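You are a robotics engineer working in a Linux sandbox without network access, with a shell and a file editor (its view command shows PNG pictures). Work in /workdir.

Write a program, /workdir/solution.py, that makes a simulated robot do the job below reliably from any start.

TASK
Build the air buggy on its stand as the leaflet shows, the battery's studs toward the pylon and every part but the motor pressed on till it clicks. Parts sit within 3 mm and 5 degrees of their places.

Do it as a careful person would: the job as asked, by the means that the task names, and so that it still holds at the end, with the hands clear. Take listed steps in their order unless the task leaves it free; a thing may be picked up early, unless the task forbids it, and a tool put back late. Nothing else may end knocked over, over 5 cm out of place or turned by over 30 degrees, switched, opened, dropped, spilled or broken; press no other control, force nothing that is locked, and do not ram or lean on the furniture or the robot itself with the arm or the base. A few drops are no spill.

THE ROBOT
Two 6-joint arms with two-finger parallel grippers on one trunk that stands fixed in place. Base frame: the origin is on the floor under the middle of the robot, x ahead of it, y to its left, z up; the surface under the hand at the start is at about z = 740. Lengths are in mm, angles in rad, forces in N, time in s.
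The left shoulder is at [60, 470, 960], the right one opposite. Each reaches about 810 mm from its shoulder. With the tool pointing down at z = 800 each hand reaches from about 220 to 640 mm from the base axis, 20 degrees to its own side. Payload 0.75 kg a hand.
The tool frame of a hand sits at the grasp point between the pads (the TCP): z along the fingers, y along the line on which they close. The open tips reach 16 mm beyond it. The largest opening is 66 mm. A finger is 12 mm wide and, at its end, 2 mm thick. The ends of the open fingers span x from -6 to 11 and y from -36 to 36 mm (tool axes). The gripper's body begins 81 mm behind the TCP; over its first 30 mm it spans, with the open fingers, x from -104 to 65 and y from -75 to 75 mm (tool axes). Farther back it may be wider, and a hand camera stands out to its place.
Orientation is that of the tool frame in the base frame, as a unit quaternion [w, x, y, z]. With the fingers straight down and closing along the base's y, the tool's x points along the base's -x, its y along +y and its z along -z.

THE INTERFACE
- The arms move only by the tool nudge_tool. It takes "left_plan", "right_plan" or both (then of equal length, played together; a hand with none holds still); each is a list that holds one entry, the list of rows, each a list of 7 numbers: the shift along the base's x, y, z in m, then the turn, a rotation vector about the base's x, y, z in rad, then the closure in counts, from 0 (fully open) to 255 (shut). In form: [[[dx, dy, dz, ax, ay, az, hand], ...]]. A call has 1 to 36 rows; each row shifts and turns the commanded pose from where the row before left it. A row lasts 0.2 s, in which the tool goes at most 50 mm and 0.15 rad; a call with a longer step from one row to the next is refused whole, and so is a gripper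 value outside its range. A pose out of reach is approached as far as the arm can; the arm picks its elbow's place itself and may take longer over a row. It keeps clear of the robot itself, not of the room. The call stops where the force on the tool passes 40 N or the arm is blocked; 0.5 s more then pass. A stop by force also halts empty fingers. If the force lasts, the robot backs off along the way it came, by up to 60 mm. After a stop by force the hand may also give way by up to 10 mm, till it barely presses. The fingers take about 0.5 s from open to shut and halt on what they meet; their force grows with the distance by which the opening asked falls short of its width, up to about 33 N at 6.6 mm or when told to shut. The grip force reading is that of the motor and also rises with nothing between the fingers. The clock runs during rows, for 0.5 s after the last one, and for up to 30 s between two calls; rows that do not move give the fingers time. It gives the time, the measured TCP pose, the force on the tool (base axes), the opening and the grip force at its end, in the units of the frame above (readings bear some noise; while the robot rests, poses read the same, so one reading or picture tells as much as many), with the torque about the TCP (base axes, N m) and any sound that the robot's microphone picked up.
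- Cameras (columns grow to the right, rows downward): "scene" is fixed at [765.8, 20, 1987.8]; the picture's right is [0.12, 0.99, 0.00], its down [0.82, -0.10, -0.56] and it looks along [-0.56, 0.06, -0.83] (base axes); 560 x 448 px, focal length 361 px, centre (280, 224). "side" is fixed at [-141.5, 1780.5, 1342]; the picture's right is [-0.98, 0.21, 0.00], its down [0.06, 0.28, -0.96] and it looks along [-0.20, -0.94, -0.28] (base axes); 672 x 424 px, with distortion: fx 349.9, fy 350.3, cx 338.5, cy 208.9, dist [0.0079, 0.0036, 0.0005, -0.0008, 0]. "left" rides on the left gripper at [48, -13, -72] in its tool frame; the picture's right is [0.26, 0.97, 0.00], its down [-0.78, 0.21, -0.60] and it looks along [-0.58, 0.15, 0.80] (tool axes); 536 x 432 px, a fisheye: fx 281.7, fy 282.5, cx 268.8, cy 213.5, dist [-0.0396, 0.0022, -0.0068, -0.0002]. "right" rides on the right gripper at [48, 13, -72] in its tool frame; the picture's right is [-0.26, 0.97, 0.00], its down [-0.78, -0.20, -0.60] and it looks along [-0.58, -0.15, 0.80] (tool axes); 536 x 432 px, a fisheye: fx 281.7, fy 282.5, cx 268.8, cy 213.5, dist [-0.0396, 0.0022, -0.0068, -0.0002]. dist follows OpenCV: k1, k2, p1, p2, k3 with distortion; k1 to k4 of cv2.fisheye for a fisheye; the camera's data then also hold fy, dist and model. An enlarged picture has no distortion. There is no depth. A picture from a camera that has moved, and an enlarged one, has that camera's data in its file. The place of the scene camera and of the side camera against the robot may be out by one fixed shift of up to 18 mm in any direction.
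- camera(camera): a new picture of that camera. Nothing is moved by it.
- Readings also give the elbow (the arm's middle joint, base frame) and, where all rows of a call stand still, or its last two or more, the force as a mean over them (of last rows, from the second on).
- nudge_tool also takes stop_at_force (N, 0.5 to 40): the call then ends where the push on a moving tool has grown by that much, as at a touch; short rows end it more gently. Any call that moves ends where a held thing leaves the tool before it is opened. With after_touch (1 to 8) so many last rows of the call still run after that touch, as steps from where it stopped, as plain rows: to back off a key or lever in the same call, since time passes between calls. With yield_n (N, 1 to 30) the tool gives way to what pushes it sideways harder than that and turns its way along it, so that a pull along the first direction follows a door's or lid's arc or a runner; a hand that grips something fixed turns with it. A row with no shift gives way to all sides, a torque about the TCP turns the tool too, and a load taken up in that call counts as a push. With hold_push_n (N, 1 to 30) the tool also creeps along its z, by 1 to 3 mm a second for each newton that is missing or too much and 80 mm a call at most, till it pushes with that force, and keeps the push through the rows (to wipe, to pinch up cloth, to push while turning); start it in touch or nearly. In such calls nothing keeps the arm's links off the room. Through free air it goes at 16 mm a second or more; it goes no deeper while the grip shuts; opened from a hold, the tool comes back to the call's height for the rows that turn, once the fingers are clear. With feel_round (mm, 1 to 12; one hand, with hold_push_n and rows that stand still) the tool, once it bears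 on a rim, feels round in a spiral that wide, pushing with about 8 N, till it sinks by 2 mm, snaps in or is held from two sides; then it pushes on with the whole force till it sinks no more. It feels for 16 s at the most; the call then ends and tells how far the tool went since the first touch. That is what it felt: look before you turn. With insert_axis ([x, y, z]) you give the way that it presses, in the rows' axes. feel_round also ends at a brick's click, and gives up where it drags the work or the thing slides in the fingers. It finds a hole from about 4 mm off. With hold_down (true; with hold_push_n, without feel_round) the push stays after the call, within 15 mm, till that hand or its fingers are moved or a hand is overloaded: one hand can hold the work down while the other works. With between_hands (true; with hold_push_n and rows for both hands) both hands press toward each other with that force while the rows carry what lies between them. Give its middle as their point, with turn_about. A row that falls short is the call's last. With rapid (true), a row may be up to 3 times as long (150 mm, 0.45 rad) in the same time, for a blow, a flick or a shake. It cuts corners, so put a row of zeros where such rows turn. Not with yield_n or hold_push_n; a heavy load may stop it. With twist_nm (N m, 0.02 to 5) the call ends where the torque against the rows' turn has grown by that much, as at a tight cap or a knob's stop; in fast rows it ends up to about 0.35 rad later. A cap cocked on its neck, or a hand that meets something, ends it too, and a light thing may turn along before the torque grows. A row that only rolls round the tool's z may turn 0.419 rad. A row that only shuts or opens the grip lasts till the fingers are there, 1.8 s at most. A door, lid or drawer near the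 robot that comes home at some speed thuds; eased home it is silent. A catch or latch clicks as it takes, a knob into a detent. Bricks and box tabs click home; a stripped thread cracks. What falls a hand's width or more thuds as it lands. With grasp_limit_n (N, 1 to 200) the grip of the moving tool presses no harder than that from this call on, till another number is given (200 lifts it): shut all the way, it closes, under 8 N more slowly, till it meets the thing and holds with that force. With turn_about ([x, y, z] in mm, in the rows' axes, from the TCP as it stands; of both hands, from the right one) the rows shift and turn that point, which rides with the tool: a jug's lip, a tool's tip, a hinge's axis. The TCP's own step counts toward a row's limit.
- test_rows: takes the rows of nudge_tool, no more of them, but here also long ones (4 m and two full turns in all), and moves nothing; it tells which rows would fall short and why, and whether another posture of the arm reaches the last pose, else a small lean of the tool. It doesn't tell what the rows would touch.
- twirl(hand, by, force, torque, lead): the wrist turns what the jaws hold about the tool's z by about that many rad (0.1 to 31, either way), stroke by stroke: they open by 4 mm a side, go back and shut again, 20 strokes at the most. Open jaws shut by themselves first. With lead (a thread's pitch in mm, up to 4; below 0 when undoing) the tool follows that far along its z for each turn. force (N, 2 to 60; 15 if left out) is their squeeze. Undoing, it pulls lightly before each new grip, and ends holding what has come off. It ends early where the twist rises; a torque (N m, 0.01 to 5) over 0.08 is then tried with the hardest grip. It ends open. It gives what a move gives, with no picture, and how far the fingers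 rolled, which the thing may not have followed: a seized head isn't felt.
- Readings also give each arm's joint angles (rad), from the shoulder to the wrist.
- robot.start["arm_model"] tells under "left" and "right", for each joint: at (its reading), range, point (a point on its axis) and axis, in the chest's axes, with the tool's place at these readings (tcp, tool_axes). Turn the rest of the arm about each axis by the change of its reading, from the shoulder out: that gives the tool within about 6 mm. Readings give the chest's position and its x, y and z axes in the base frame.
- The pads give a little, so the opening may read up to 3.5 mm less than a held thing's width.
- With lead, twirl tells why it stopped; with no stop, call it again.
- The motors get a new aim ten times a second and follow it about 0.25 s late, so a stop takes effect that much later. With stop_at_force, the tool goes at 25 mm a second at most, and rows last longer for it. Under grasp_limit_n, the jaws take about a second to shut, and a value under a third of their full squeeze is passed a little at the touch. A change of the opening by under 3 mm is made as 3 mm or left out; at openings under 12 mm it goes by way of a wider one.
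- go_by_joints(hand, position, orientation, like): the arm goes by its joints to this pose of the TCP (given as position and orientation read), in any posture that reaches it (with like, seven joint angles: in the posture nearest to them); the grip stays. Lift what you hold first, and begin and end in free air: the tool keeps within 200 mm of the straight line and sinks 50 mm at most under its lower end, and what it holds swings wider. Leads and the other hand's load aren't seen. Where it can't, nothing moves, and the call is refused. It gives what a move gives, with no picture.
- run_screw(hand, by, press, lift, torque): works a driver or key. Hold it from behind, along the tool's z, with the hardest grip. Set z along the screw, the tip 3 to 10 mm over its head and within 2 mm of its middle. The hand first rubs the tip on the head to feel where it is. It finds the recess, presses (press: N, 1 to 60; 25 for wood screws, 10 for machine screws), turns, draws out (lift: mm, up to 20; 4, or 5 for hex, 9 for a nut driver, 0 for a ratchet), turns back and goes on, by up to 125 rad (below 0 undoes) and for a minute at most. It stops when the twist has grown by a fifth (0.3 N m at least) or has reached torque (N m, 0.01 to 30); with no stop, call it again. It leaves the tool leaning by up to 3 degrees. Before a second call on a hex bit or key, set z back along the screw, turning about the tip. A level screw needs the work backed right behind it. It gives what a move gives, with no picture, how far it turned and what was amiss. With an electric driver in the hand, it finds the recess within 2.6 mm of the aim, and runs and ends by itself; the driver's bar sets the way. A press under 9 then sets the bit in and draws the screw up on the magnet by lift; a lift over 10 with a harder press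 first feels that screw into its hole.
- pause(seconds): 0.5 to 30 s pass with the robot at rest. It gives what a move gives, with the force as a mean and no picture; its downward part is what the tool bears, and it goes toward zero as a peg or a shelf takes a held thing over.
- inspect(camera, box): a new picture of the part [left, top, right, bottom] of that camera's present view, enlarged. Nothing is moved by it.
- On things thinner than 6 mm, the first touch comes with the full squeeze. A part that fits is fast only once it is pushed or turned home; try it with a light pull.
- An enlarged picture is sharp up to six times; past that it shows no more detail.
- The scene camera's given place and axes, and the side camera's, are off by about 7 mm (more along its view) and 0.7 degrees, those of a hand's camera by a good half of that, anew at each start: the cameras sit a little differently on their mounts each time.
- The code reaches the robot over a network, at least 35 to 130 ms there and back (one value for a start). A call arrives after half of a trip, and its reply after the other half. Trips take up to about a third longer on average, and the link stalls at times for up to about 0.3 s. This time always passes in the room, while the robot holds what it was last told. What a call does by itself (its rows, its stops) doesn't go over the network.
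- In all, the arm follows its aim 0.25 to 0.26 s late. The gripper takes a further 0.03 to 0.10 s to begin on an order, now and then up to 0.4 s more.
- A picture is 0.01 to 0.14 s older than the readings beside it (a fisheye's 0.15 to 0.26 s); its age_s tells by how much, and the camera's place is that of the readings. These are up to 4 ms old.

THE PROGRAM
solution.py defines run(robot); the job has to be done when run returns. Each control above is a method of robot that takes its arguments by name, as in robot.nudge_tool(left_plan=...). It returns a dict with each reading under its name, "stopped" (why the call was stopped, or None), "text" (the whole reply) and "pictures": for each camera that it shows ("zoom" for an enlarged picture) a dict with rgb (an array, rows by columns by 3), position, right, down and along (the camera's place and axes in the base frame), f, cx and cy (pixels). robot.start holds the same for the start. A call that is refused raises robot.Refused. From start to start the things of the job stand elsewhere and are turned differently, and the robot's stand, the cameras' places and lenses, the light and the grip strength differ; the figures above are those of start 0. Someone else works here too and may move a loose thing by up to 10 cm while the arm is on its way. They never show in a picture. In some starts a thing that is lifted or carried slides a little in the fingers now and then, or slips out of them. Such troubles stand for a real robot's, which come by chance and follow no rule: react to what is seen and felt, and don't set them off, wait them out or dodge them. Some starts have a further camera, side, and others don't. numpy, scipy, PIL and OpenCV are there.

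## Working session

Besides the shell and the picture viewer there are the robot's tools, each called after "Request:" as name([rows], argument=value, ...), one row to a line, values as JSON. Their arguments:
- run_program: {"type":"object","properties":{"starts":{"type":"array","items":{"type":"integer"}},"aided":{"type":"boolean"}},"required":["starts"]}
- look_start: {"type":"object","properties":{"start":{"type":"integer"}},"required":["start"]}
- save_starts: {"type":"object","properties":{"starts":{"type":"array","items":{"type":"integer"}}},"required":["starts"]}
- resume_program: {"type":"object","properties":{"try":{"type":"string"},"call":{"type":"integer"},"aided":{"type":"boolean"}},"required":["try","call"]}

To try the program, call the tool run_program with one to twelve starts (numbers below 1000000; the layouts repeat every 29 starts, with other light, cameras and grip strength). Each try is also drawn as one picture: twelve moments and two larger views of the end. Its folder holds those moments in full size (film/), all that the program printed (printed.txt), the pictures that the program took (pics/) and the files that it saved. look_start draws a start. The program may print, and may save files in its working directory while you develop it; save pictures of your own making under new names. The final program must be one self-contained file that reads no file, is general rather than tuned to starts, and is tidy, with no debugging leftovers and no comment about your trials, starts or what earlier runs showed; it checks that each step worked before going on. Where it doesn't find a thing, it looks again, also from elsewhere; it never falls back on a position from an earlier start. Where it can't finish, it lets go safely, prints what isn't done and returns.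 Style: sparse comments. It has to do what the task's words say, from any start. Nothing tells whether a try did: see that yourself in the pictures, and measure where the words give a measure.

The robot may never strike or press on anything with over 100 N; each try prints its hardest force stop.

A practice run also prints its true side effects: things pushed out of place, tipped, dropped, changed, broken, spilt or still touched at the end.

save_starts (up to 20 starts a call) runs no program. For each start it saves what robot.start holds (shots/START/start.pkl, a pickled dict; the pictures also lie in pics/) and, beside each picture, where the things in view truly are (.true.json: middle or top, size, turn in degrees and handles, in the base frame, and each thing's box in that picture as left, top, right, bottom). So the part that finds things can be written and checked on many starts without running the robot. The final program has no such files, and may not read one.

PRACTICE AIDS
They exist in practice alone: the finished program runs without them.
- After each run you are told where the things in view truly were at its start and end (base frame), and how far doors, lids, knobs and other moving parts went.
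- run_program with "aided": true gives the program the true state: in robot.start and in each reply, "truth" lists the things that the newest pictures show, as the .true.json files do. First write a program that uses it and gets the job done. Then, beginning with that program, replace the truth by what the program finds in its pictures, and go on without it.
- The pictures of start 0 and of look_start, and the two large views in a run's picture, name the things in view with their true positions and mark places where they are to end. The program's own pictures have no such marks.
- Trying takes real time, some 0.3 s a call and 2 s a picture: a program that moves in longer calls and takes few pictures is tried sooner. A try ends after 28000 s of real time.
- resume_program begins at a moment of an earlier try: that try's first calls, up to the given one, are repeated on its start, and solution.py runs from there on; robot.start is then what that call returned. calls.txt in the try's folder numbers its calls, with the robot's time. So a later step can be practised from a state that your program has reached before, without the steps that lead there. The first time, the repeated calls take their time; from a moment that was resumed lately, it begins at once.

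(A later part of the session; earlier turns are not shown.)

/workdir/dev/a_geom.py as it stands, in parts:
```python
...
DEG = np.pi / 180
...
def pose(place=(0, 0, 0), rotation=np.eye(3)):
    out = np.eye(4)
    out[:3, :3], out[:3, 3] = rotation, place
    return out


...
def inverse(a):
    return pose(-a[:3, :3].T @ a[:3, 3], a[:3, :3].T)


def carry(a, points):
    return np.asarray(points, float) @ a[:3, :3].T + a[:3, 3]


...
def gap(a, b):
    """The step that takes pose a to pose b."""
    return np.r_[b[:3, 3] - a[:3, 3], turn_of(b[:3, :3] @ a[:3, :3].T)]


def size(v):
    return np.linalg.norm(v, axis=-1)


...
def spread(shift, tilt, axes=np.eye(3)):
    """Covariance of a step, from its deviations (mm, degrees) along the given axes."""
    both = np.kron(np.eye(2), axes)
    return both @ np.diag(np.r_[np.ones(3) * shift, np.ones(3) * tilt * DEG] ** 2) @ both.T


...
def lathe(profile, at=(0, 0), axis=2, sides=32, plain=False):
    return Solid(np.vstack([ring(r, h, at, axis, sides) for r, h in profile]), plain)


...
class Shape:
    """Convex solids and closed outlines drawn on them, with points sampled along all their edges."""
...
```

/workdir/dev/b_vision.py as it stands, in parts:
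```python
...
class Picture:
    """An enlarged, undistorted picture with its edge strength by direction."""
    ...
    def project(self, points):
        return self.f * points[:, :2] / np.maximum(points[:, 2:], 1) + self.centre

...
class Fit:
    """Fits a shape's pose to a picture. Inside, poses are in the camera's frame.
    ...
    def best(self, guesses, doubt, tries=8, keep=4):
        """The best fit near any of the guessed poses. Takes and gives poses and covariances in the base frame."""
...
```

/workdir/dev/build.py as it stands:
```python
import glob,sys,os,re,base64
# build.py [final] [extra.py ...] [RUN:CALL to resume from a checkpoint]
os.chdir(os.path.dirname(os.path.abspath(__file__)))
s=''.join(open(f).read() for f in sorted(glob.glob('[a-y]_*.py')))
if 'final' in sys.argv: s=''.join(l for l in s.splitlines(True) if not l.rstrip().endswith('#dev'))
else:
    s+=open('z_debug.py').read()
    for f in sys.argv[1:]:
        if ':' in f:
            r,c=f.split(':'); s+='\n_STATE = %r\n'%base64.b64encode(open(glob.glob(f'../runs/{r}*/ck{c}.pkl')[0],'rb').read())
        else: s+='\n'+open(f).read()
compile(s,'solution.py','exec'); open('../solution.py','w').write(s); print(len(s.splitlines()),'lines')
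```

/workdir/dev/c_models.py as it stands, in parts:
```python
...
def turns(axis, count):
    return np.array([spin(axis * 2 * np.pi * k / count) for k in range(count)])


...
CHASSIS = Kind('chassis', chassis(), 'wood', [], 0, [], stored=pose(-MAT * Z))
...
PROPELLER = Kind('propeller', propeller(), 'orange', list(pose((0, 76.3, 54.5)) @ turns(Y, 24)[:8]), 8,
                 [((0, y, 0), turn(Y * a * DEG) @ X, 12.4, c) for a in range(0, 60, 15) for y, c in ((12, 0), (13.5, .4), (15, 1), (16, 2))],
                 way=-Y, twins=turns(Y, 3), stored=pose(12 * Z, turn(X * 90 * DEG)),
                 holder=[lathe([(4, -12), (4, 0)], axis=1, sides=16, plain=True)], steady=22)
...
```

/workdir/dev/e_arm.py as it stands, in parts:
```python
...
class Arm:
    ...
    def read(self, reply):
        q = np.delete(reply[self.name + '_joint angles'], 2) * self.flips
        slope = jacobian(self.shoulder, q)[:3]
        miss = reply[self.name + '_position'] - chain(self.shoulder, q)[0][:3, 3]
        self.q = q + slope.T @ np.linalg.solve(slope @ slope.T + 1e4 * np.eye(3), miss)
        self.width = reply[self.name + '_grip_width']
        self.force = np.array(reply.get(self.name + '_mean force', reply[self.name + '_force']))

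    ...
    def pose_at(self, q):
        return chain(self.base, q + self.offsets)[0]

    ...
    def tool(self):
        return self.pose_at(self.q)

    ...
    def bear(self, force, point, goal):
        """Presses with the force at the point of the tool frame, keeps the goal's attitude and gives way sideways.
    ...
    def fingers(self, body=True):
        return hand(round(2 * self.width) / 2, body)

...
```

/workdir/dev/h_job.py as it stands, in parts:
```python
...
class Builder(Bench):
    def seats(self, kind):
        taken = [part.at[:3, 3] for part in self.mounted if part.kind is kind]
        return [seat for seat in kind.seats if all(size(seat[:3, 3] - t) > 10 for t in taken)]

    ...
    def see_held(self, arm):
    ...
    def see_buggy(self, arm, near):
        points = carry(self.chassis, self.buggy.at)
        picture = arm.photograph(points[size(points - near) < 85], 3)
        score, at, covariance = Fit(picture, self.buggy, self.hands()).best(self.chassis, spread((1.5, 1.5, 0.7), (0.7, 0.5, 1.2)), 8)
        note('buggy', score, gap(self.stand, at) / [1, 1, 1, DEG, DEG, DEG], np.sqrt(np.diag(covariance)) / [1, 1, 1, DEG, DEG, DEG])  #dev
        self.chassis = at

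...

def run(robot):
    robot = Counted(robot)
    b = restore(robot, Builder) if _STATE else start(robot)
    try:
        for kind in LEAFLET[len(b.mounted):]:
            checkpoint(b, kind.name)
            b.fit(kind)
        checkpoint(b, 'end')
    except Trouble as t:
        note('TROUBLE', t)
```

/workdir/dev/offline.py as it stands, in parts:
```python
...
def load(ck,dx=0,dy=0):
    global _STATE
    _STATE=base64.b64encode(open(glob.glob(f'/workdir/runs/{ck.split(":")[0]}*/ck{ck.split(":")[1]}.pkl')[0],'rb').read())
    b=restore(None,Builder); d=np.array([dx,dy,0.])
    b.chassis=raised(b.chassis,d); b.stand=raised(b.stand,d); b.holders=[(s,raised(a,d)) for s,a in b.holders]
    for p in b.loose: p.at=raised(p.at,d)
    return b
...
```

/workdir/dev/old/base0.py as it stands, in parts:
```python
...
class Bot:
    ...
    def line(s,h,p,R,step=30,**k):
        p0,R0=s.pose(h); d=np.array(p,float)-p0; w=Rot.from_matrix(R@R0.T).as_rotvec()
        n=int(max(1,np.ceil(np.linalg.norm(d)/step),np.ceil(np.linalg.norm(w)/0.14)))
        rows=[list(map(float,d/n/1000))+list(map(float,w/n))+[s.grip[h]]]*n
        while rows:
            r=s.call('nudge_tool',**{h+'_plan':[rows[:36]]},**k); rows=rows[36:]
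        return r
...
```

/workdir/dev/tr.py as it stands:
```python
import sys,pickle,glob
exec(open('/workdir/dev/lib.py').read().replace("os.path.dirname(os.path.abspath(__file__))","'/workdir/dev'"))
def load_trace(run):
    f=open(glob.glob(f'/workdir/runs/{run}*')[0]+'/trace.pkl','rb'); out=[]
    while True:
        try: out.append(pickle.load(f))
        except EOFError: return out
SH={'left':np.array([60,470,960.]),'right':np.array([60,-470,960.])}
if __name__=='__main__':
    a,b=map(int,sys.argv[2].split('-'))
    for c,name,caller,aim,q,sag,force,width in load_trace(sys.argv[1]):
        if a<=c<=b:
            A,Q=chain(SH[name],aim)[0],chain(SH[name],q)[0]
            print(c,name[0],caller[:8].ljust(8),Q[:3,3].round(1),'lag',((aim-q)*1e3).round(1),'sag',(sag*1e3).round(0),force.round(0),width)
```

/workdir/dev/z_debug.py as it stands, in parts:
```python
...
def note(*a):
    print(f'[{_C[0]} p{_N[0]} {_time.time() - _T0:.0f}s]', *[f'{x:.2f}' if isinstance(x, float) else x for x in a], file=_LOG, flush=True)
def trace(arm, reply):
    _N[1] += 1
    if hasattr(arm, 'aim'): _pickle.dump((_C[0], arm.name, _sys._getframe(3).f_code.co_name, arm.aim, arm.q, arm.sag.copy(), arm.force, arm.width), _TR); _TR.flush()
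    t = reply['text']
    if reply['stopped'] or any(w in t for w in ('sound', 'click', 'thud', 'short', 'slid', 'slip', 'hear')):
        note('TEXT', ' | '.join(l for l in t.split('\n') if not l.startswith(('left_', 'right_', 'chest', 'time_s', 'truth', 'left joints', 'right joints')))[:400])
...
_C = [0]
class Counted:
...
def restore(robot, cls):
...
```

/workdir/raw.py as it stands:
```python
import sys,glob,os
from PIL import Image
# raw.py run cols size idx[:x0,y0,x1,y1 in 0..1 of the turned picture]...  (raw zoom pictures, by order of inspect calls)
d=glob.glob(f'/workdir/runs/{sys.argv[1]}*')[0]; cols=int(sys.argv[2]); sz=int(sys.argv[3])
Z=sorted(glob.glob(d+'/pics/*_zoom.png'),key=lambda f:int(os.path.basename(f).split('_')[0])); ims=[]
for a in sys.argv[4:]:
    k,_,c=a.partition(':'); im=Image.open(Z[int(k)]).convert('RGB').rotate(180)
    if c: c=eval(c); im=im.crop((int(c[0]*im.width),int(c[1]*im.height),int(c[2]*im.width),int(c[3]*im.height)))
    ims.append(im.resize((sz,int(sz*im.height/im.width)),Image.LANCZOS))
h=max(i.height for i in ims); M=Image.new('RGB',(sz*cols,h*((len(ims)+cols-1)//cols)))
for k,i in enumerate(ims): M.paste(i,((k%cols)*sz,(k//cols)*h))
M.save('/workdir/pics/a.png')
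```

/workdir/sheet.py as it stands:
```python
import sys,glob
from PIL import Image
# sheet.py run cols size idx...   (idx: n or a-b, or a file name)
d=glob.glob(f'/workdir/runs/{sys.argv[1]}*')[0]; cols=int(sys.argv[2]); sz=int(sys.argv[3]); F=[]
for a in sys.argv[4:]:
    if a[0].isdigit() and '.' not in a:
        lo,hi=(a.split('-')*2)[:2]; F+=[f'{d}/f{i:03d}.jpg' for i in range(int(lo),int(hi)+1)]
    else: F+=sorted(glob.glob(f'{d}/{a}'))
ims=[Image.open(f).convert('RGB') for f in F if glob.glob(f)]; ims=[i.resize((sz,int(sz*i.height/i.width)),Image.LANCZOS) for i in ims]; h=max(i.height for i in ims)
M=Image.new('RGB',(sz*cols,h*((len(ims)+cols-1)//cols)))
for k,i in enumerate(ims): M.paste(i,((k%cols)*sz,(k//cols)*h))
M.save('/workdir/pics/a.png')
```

View /workdir/pics/a.png

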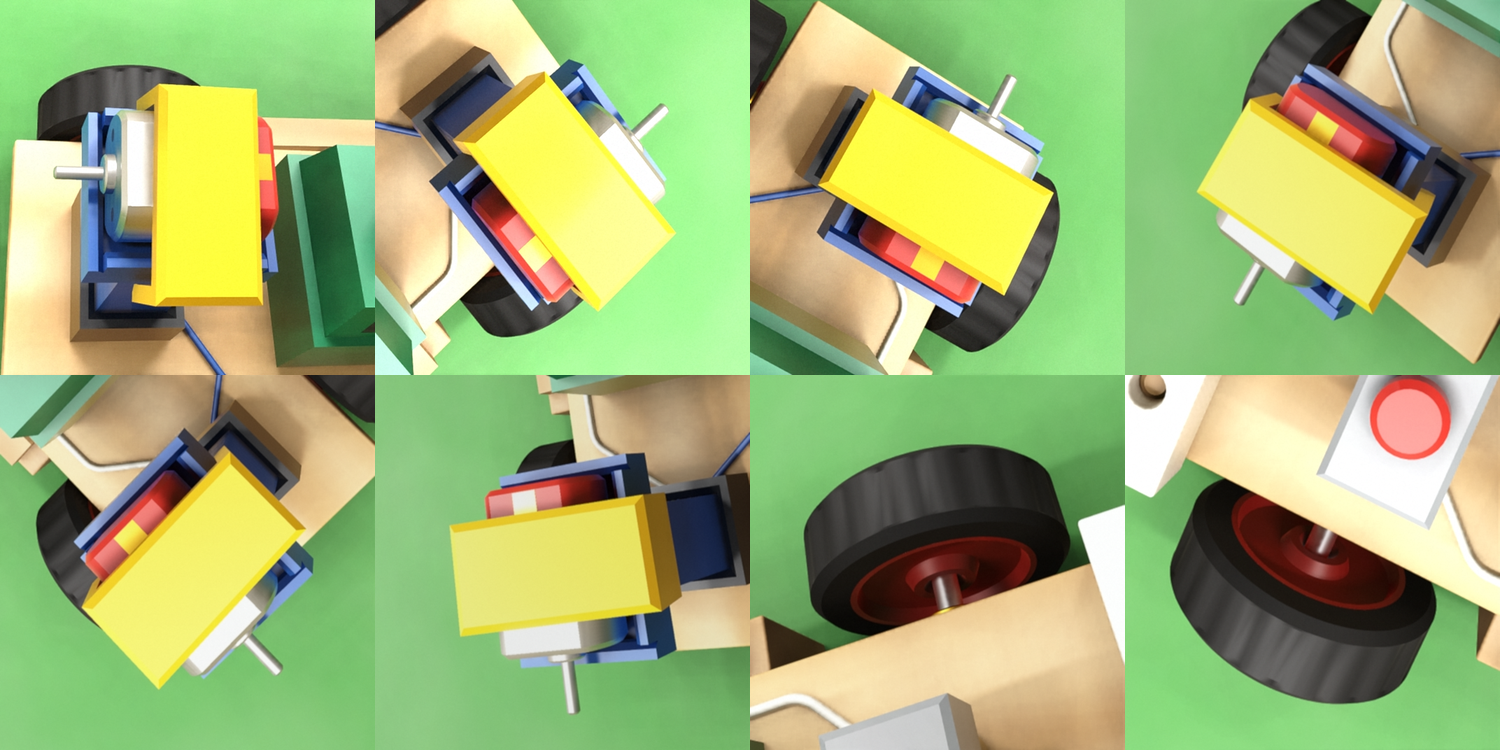

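```bash
cd /workdir && cat > dev/look.py <<'EOF'
exec(open('/workdir/dev/offline.py').read().split("if __name__")[0])
import json
from PIL import Image
def shown(*a): pass
def load_trace(run):
    f=open(glob.glob(f'/workdir/runs/{run}*')[0]+'/trace.pkl','rb'); out=[]
    while True:
        try: out.append(pickle.load(f))
        except EOFError: return out
def zooms(run):
    d=glob.glob(f'/workdir/runs/{run}*')[0]
    Z=sorted(glob.glob(d+'/pics/*_zoom.png'),key=lambda f:int(os.path.basename(f).split('_')[0]))
    calls=[int(l.split()[0]) for l in open(d+'/calls.txt') if 'inspect' in l]
    return list(zip(calls[-len(Z):],Z))
def picture(run,k,b):
    """k-th zoom of the run, with the calibrated camera; sets that arm's q and width"""
    call,f=zooms(run)[k]; j=json.load(open(f[:-3]+'json')); j['rgb']=np.array(Image.open(f).convert('RGB'))
    t=[t for t in load_trace(run) if t[0]<call][-1]; arm=next(a for a in b.arms if a.name==t[1]); arm.q,arm.width=t[4],t[7]
    return Picture(j,arm.camera),arm
def draw(p,items,k=1.5):
    im=cv2.resize(np.ascontiguousarray(p.rgb),None,fx=k,fy=k,interpolation=cv2.INTER_CUBIC)
    for shape,at,col in items:
        A=inverse(p.camera)@at
        for a,b_ in [e[:2] for s in shape.solids for e in s.edges]+[(l[i-1],l[i]) for l,_ in shape.outlines for i in range(len(l))]:
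            u=((p.project(carry(A,[a,b_]))+.5)*k-.5).clip(-1e4,1e4)
            cv2.line(im,tuple((u[0]*16).astype(int).tolist()),tuple((u[1]*16).astype(int).tolist()),col,1,cv2.LINE_AA,4)
    return np.ascontiguousarray(im[::-1,::-1])
def save(ims,cols,sz=500):
    ims=[Image.fromarray(i) for i in ims]; ims=[i.resize((sz,int(sz*i.height/i.width)),Image.LANCZOS) for i in ims]; h=max(i.height for i in ims)
    M=Image.new('RGB',(sz*cols,h*((len(ims)+cols-1)//cols)))
    for k,i in enumerate(ims): M.paste(i,((k%cols)*sz,(k//cols)*h))
    M.save('/workdir/pics/a.png')
EOF
cat > /tmp/t4.py <<'EOF'
exec(open('/workdir/dev/look.py').read())
b=load('022:405'); ims=[]
stand=Shape([s for s in CHASSIS.shape.solids if s.plain])
for k in (17,21,23):
    p,arm=picture('022',k,b)
    ims.append(draw(p,[(stand,b.stand,(255,0,255)),(arm.fingers(False),arm.tool,(0,255,255))]))
save(ims,2,750)
EOF
python /tmp/t4.py
```

```text
(no output)
```

View /workdir/pics/a.png

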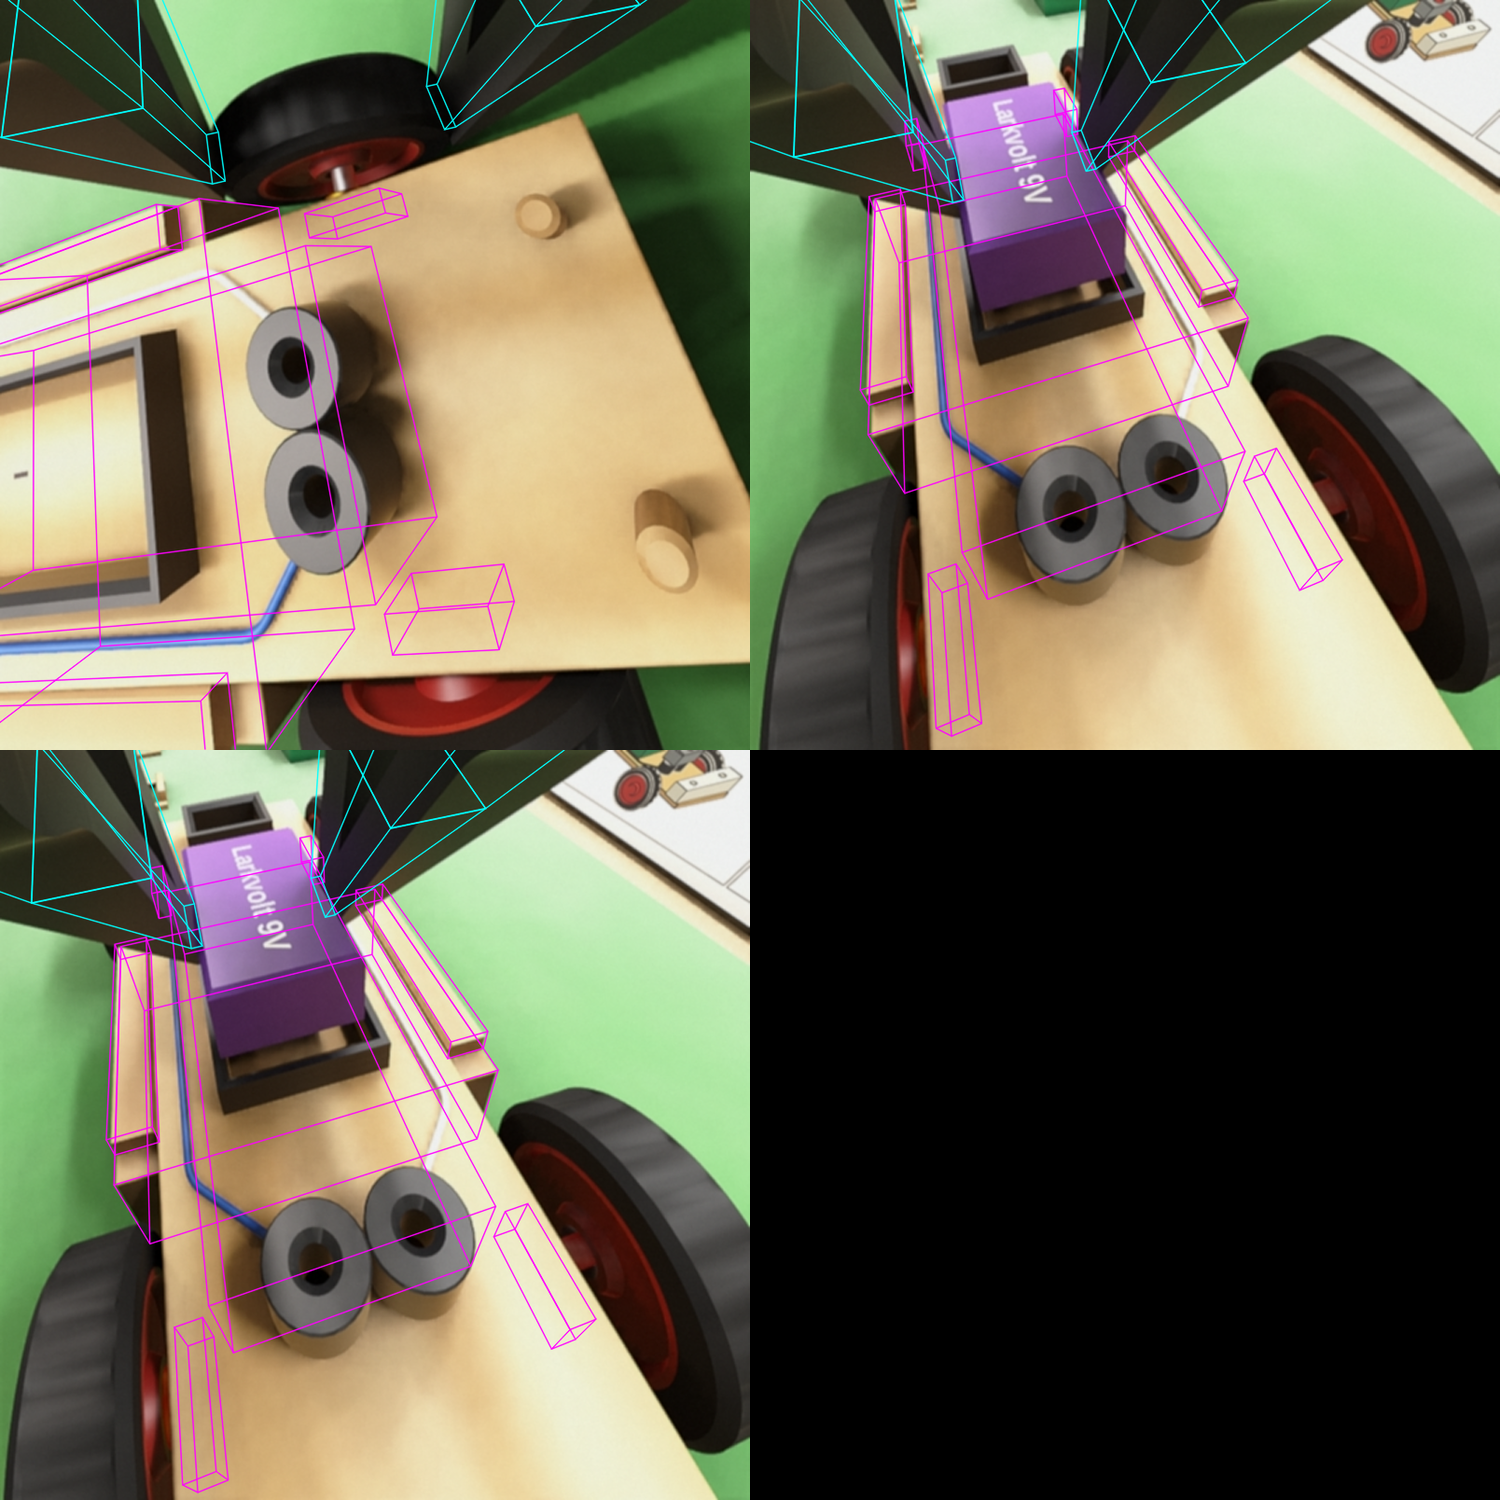

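```bash
cd /workdir/dev && python - <<'EOF'
exec(open('/workdir/dev/tr.py').read().split("if __name__")[0].replace("__file__","'x'"))
T=[t for t in load_trace('022') if t[0]<=394]
r=[t for t in T if t[1]=='right'][-1]
open('x_jam.txt','w').write(f'''
def run(robot):
    robot = Counted(robot)
    b = restore(robot, Builder); _C[0] = 394
    arm = b.arms[1]; arm.aim = np.array({r[3].tolist()}); arm.read(robot.start); arm.partner.read(robot.start)
    part = b.held[arm]; kind = part.kind
    seat = min([s @ t for s in b.seats(kind) for t in kind.twins], key=lambda s: size(gap(b.chassis @ s, arm.tool @ part.at) * [1, 1, 1, 50, 50, 50]))
    way = (b.chassis @ seat)[:3, :3] @ kind.way
    goal = lambda: b.chassis @ seat @ inverse(part.at)
    nose = lambda: carry(part.at, kind.way * 6.5)
    def state():
        miss = arm.miss(goal(), nose())
        return miss[:3] @ way, miss[:3] - (miss[:3] @ way) * way, miss[3:] / DEG, arm.force, arm.width
    for force in (13, 16, 18, 20, 22):
        arm.bear(force * way, carry(part.at, kind.shape.middle), goal())
        note('bear', force, *state())
        b.see_buggy(arm, (b.chassis @ seat)[:3, 3]); b.see_held(arm)
        note('now', *state())
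        if arm.clicks > 1: break
''')
EOF
python build.py 022:380 x_jam.txt
```

```text
1541 lines
```

Request:
resume_program(try="022_start0", call=394)

```text
start 0: the program ran to its end; ended at 817 s after 25 calls; force stops 0; side effects: bug board is still touched; bug wheel is still touched; picture: runs/024_start0/film.png
truly, at the start (base frame, mm): buggy motor middle [450.0, -130.0, 780.0], turned 0.0 degrees; buggy wheel middle [335.0, 277.0, 786.0], turned -90.0 degrees; buggy wheel middle [335.0, 201.0, 786.0], turned -90.0 degrees; buggy wheel middle [397.0, 277.0, 786.0], turned -90.0 degrees; buggy wheel middle [397.0, 201.0, 786.0], turned -90.0 degrees; motor pylon middle [520.0, -140.0, 791.0], turned -90.0 degrees; motor clamp middle [450.0, -215.0, 773.0], turned -90.0 degrees; buggy propeller middle [520.0, -220.0, 785.0], turned -90.0 degrees; purple block battery middle [375.0, -145.0, 774.0], turned -90.0 degrees; buggy cab middle [500.0, 240.0, 788.0], turned -90.0 degrees; roof beacon middle [385.0, -225.0, 783.0], turned -90.0 degrees; buggy switch middle [315.0, -140.0, 780.0], turned -90.0 degrees; buggy bumper middle [320.0, -215.0, 772.0], turned 0.0 degrees; front right axle middle [398.0, -33.0, 787.0], turned to 0.0 degrees (shut 0.0, open 360.0); buggy chassis middle [430.0, 18.0, 795.0], turned -90.0 degrees; rear right axle middle [398.0, 83.0, 787.0], turned to 0.0 degrees (shut 0.0, open 360.0)
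truly, at the end (base frame, mm): buggy motor middle [450.0, -130.0, 780.0], turned 0.0 degrees; buggy wheel middle [465.0, -34.0, 787.0], turned 88.0 degrees; buggy wheel middle [391.0, -32.0, 788.0], turned 88.0 degrees; buggy wheel middle [395.0, 84.0, 787.0], turned -92.0 degrees; buggy wheel middle [468.0, 82.0, 787.0], turned -91.0 degrees; motor pylon middle [520.0, -140.0, 791.0], turned -90.0 degrees; motor clamp middle [450.0, -215.0, 773.0], turned -90.0 degrees; buggy propeller middle [520.0, -220.0, 785.0], turned -90.0 degrees; purple block battery middle [375.0, -145.0, 774.0], turned -90.0 degrees; buggy cab middle [500.0, 240.0, 788.0], turned -90.0 degrees; roof beacon middle [385.0, -225.0, 783.0], turned -90.0 degrees; buggy switch middle [315.0, -140.0, 779.0], turned -90.0 degrees; buggy bumper middle [320.0, -215.0, 772.0], turned 0.0 degrees; front left axle middle [460.0, -34.0, 787.0], turned to -6.6 degrees (shut 0.0, open 360.0); front right axle middle [396.0, -32.0, 788.0], turned to 22.1 degrees (shut 0.0, open 360.0); buggy chassis middle [430.0, 18.0, 795.0], turned -92.0 degrees
truly, parts that move: front right axle turns from 0 (shut) to 360 (open) degrees: 0 at the start, 0 to 22.2 on the way, 22.1 at the end; rear right axle turns from 0 (shut) to 360 (open) degrees: 0 at the start, 0 to 0 on the way, 0 at the end; front left axle turns from 0 (shut) to 360 (open) degrees: -6.4 at the start, -6.9 to -6.4 on the way, -6.6 at the end
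```

```bash
cd /workdir && ./lg 024 xxx 130; python raw.py 024 3 500 0:0,0,.7,.5 2:0,0,.7,.5 4:0,0,.7,.5
```

```text
[395 p0 131s] bear 13 -0.58 [-0.01 0.5 0.04] [1.03 0.11 -1.07] [10.6 -4.5 2.] 40.20
[397 p1 133s] buggy 0.77 [-0.42 0.63 -0.27 -0.09 0.19 -0.11] [0.04 0.03 0.09 0.1 0.14 0.04]
[399 p2 135s] held wheel 0.60 [-0.02 0.08 -0. 0.02 0.15 -0.14] [0.08 0.12 0.16 1.34 0.22 0.16] 40.20
[399 p2 135s] now 1.17 [-0. 0.3 -0.79] [1.11 0.04 -2.24] [10.85 -5.52 1.48] 40.20
[400 p2 136s] TEXT heard: snap
[400 p2 136s] bear 16 -0.75 [-0.01 0.71 -0.57] [1.19 -0. -1.58] [18.6 0.3 1.2] 40.20
[402 p3 138s] buggy 0.77 [-0.37 0.45 -0.2 0.06 0.26 -0.57] [0.04 0.03 0.09 0.1 0.15 0.04]
[404 p4 139s] held wheel 0.62 [-0.08 0.1 0.05 -0.01 -0.28 -0.13] [0.1 0.11 0.17 1.35 0.26 0.2] 40.20
[404 p4 139s] now -0.44 [-0. 0.28 -0.74] [1.33 0.32 -1.89] [18.62 -0.71 1.07] 40.20
[405 p4 141s] bear 18 -1.12 [-0.03 1.61 -0.81] [1.59 0.05 -0.88] [21.7 1.2 0.1] 40.20
[407 p5 142s] buggy 0.77 [0.11 -0.38 -0.04 0.07 0.35 -1.72] [0.04 0.03 0.09 0.1 0.14 0.04]
[409 p6 144s] held wheel 0.62 [-0.06 -0.02 0.04 -0.05 -0.18 0.02] [0.11 0.11 0.17 1.35 0.27 0.19] 40.20
[409 p6 144s] now -0.39 [-0. 0.16 -0.61] [1.56 0.29 -1.9] [21.25 1.56 0.04] 40.20
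[410 p6 145s] bear 20 -0.65 [-0. 0.31 -0.75] [1.49 0.27 -1.25] [24.3 4.5 0.] 40.00
[412 p7 147s] buggy 0.77 [-0.02 -0.56 -0.09 -0.03 0.32 -1.81] [0.04 0.03 0.09 0.1 0.15 0.04]
[414 p8 149s] held wheel 0.63 [-0.21 -0.01 -0.01 0.02 0.02 -0.04] [0.1 0.11 0.17 1.34 0.26 0.18] 40.20
[414 p8 149s] now -0.34 [-0. 0.21 -0.69] [1.41 0.24 -1.37] [23.5 4.21 -0.92] 40.20
[415 p8 150s] bear 22 -0.74 [0. 0. -0.95] [1.38 0.25 -0.25] [16.9 1.6 -1.9] 40.00
[417 p9 152s] buggy 0.77 [-0.14 -0.44 0. -0.22 0.19 -1.85] [0.04 0.03 0.1 0.1 0.15 0.04]
[419 p10 154s] held wheel 0.60 [-0.24 0.01 -0.08 -0.02 -0.03 -0.06] [0.1 0.11 0.17 1.34 0.26 0.18] 40.00
[419 p10 154s] now -0.34 [-0.01 0.36 -0.84] [1.3 0.19 -0.34] [17.66 1.37 -2.12] 40.00
```

View /workdir/pics/a.png

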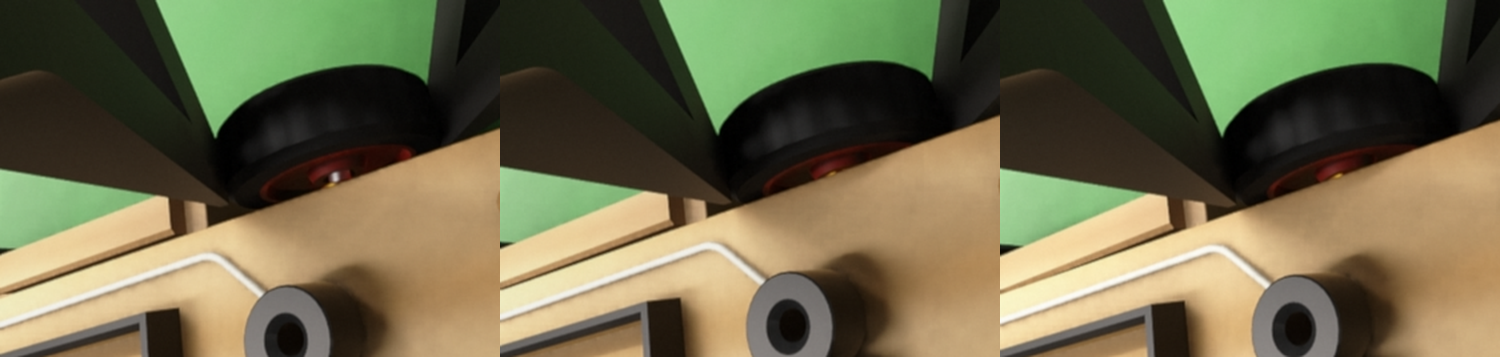

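```bash
cd /workdir && python sheet.py 022 4 375 75-78 59 60 64 66
```

```text
(no output)
```

View /workdir/pics/a.png

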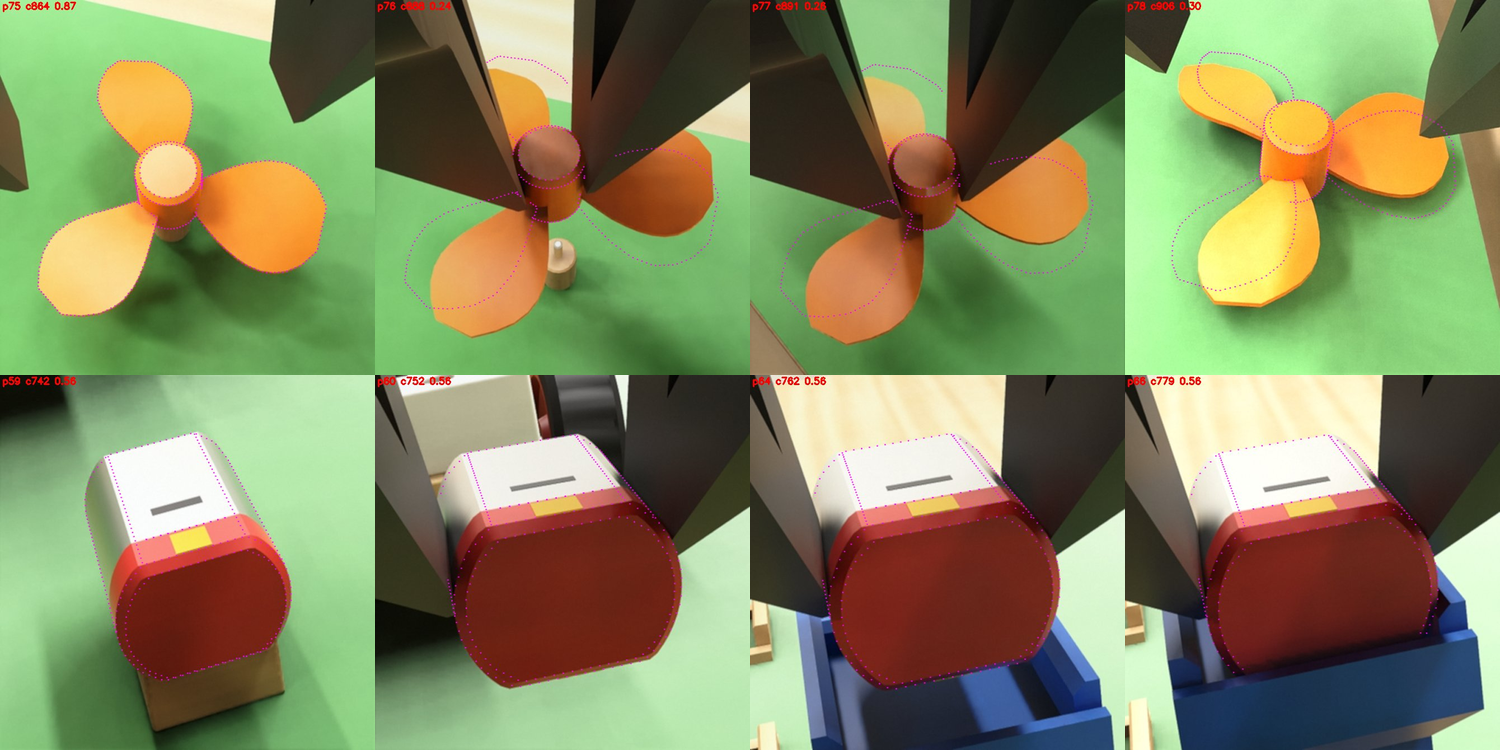

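```bash
cd /workdir && cat > /tmp/t4.py <<'EOF'
exec(open('/workdir/dev/look.py').read())
b=load('022:859'); ims=[]
part=next(p for p in b.loose if p.kind is PROPELLER); print(part.at[:3,3],b.floor)
for k in (75,76,77,78):
    p,arm=picture('022',k,b)
    if k==75: g=part.at
    elif k==76: g=arm.tool@grip
    elif k==77: g=arm.tool@grip
    else: g=pose([318,-31,765],at[:3,:3])
    sc,at,cov=Fit(p,PROPELLER.shape,[(arm.fingers(False),arm.tool)]).best(g@turns(Y,36)[:12],spread(2.5,2),4,8)
    if k==75:
        t=[t for t in load_trace('022') if t[0]==884][0]; grip=inverse(arm.pose_at(t[4]))@at
    print(k,sc,at[:3,3],at[:3,1])
    hub=Shape([lathe([(6.2,0),(6.2,2)],axis=1,sides=12)])
    ims.append(draw(p,[(hub,at,(255,0,255)),(Shape([lathe([(5.2,15.9),(5.2,16)],axis=1,sides=12)],PROPELLER.shape.outlines),at,(0,0,255))],2)[200:-200,200:-200])
save(ims,4,375)
EOF
python /tmp/t4.py
```

```text
[ 525.03 -217.05  777.22] 766.1341519245223
75 0.8731970490242094 [ 525.81 -215.87  775.13] [-0.  0.  1.]
76 0.6533997790208356 [ 526.11 -214.43  802.96] [ 0.   -0.02  1.  ]
77 0.7767174558442116 [319.27 -26.08 778.96] [ 0. -0.  1.]
78 0.7910948240484257 [317.86 -31.19 763.  ] [0. 0. 1.]
```

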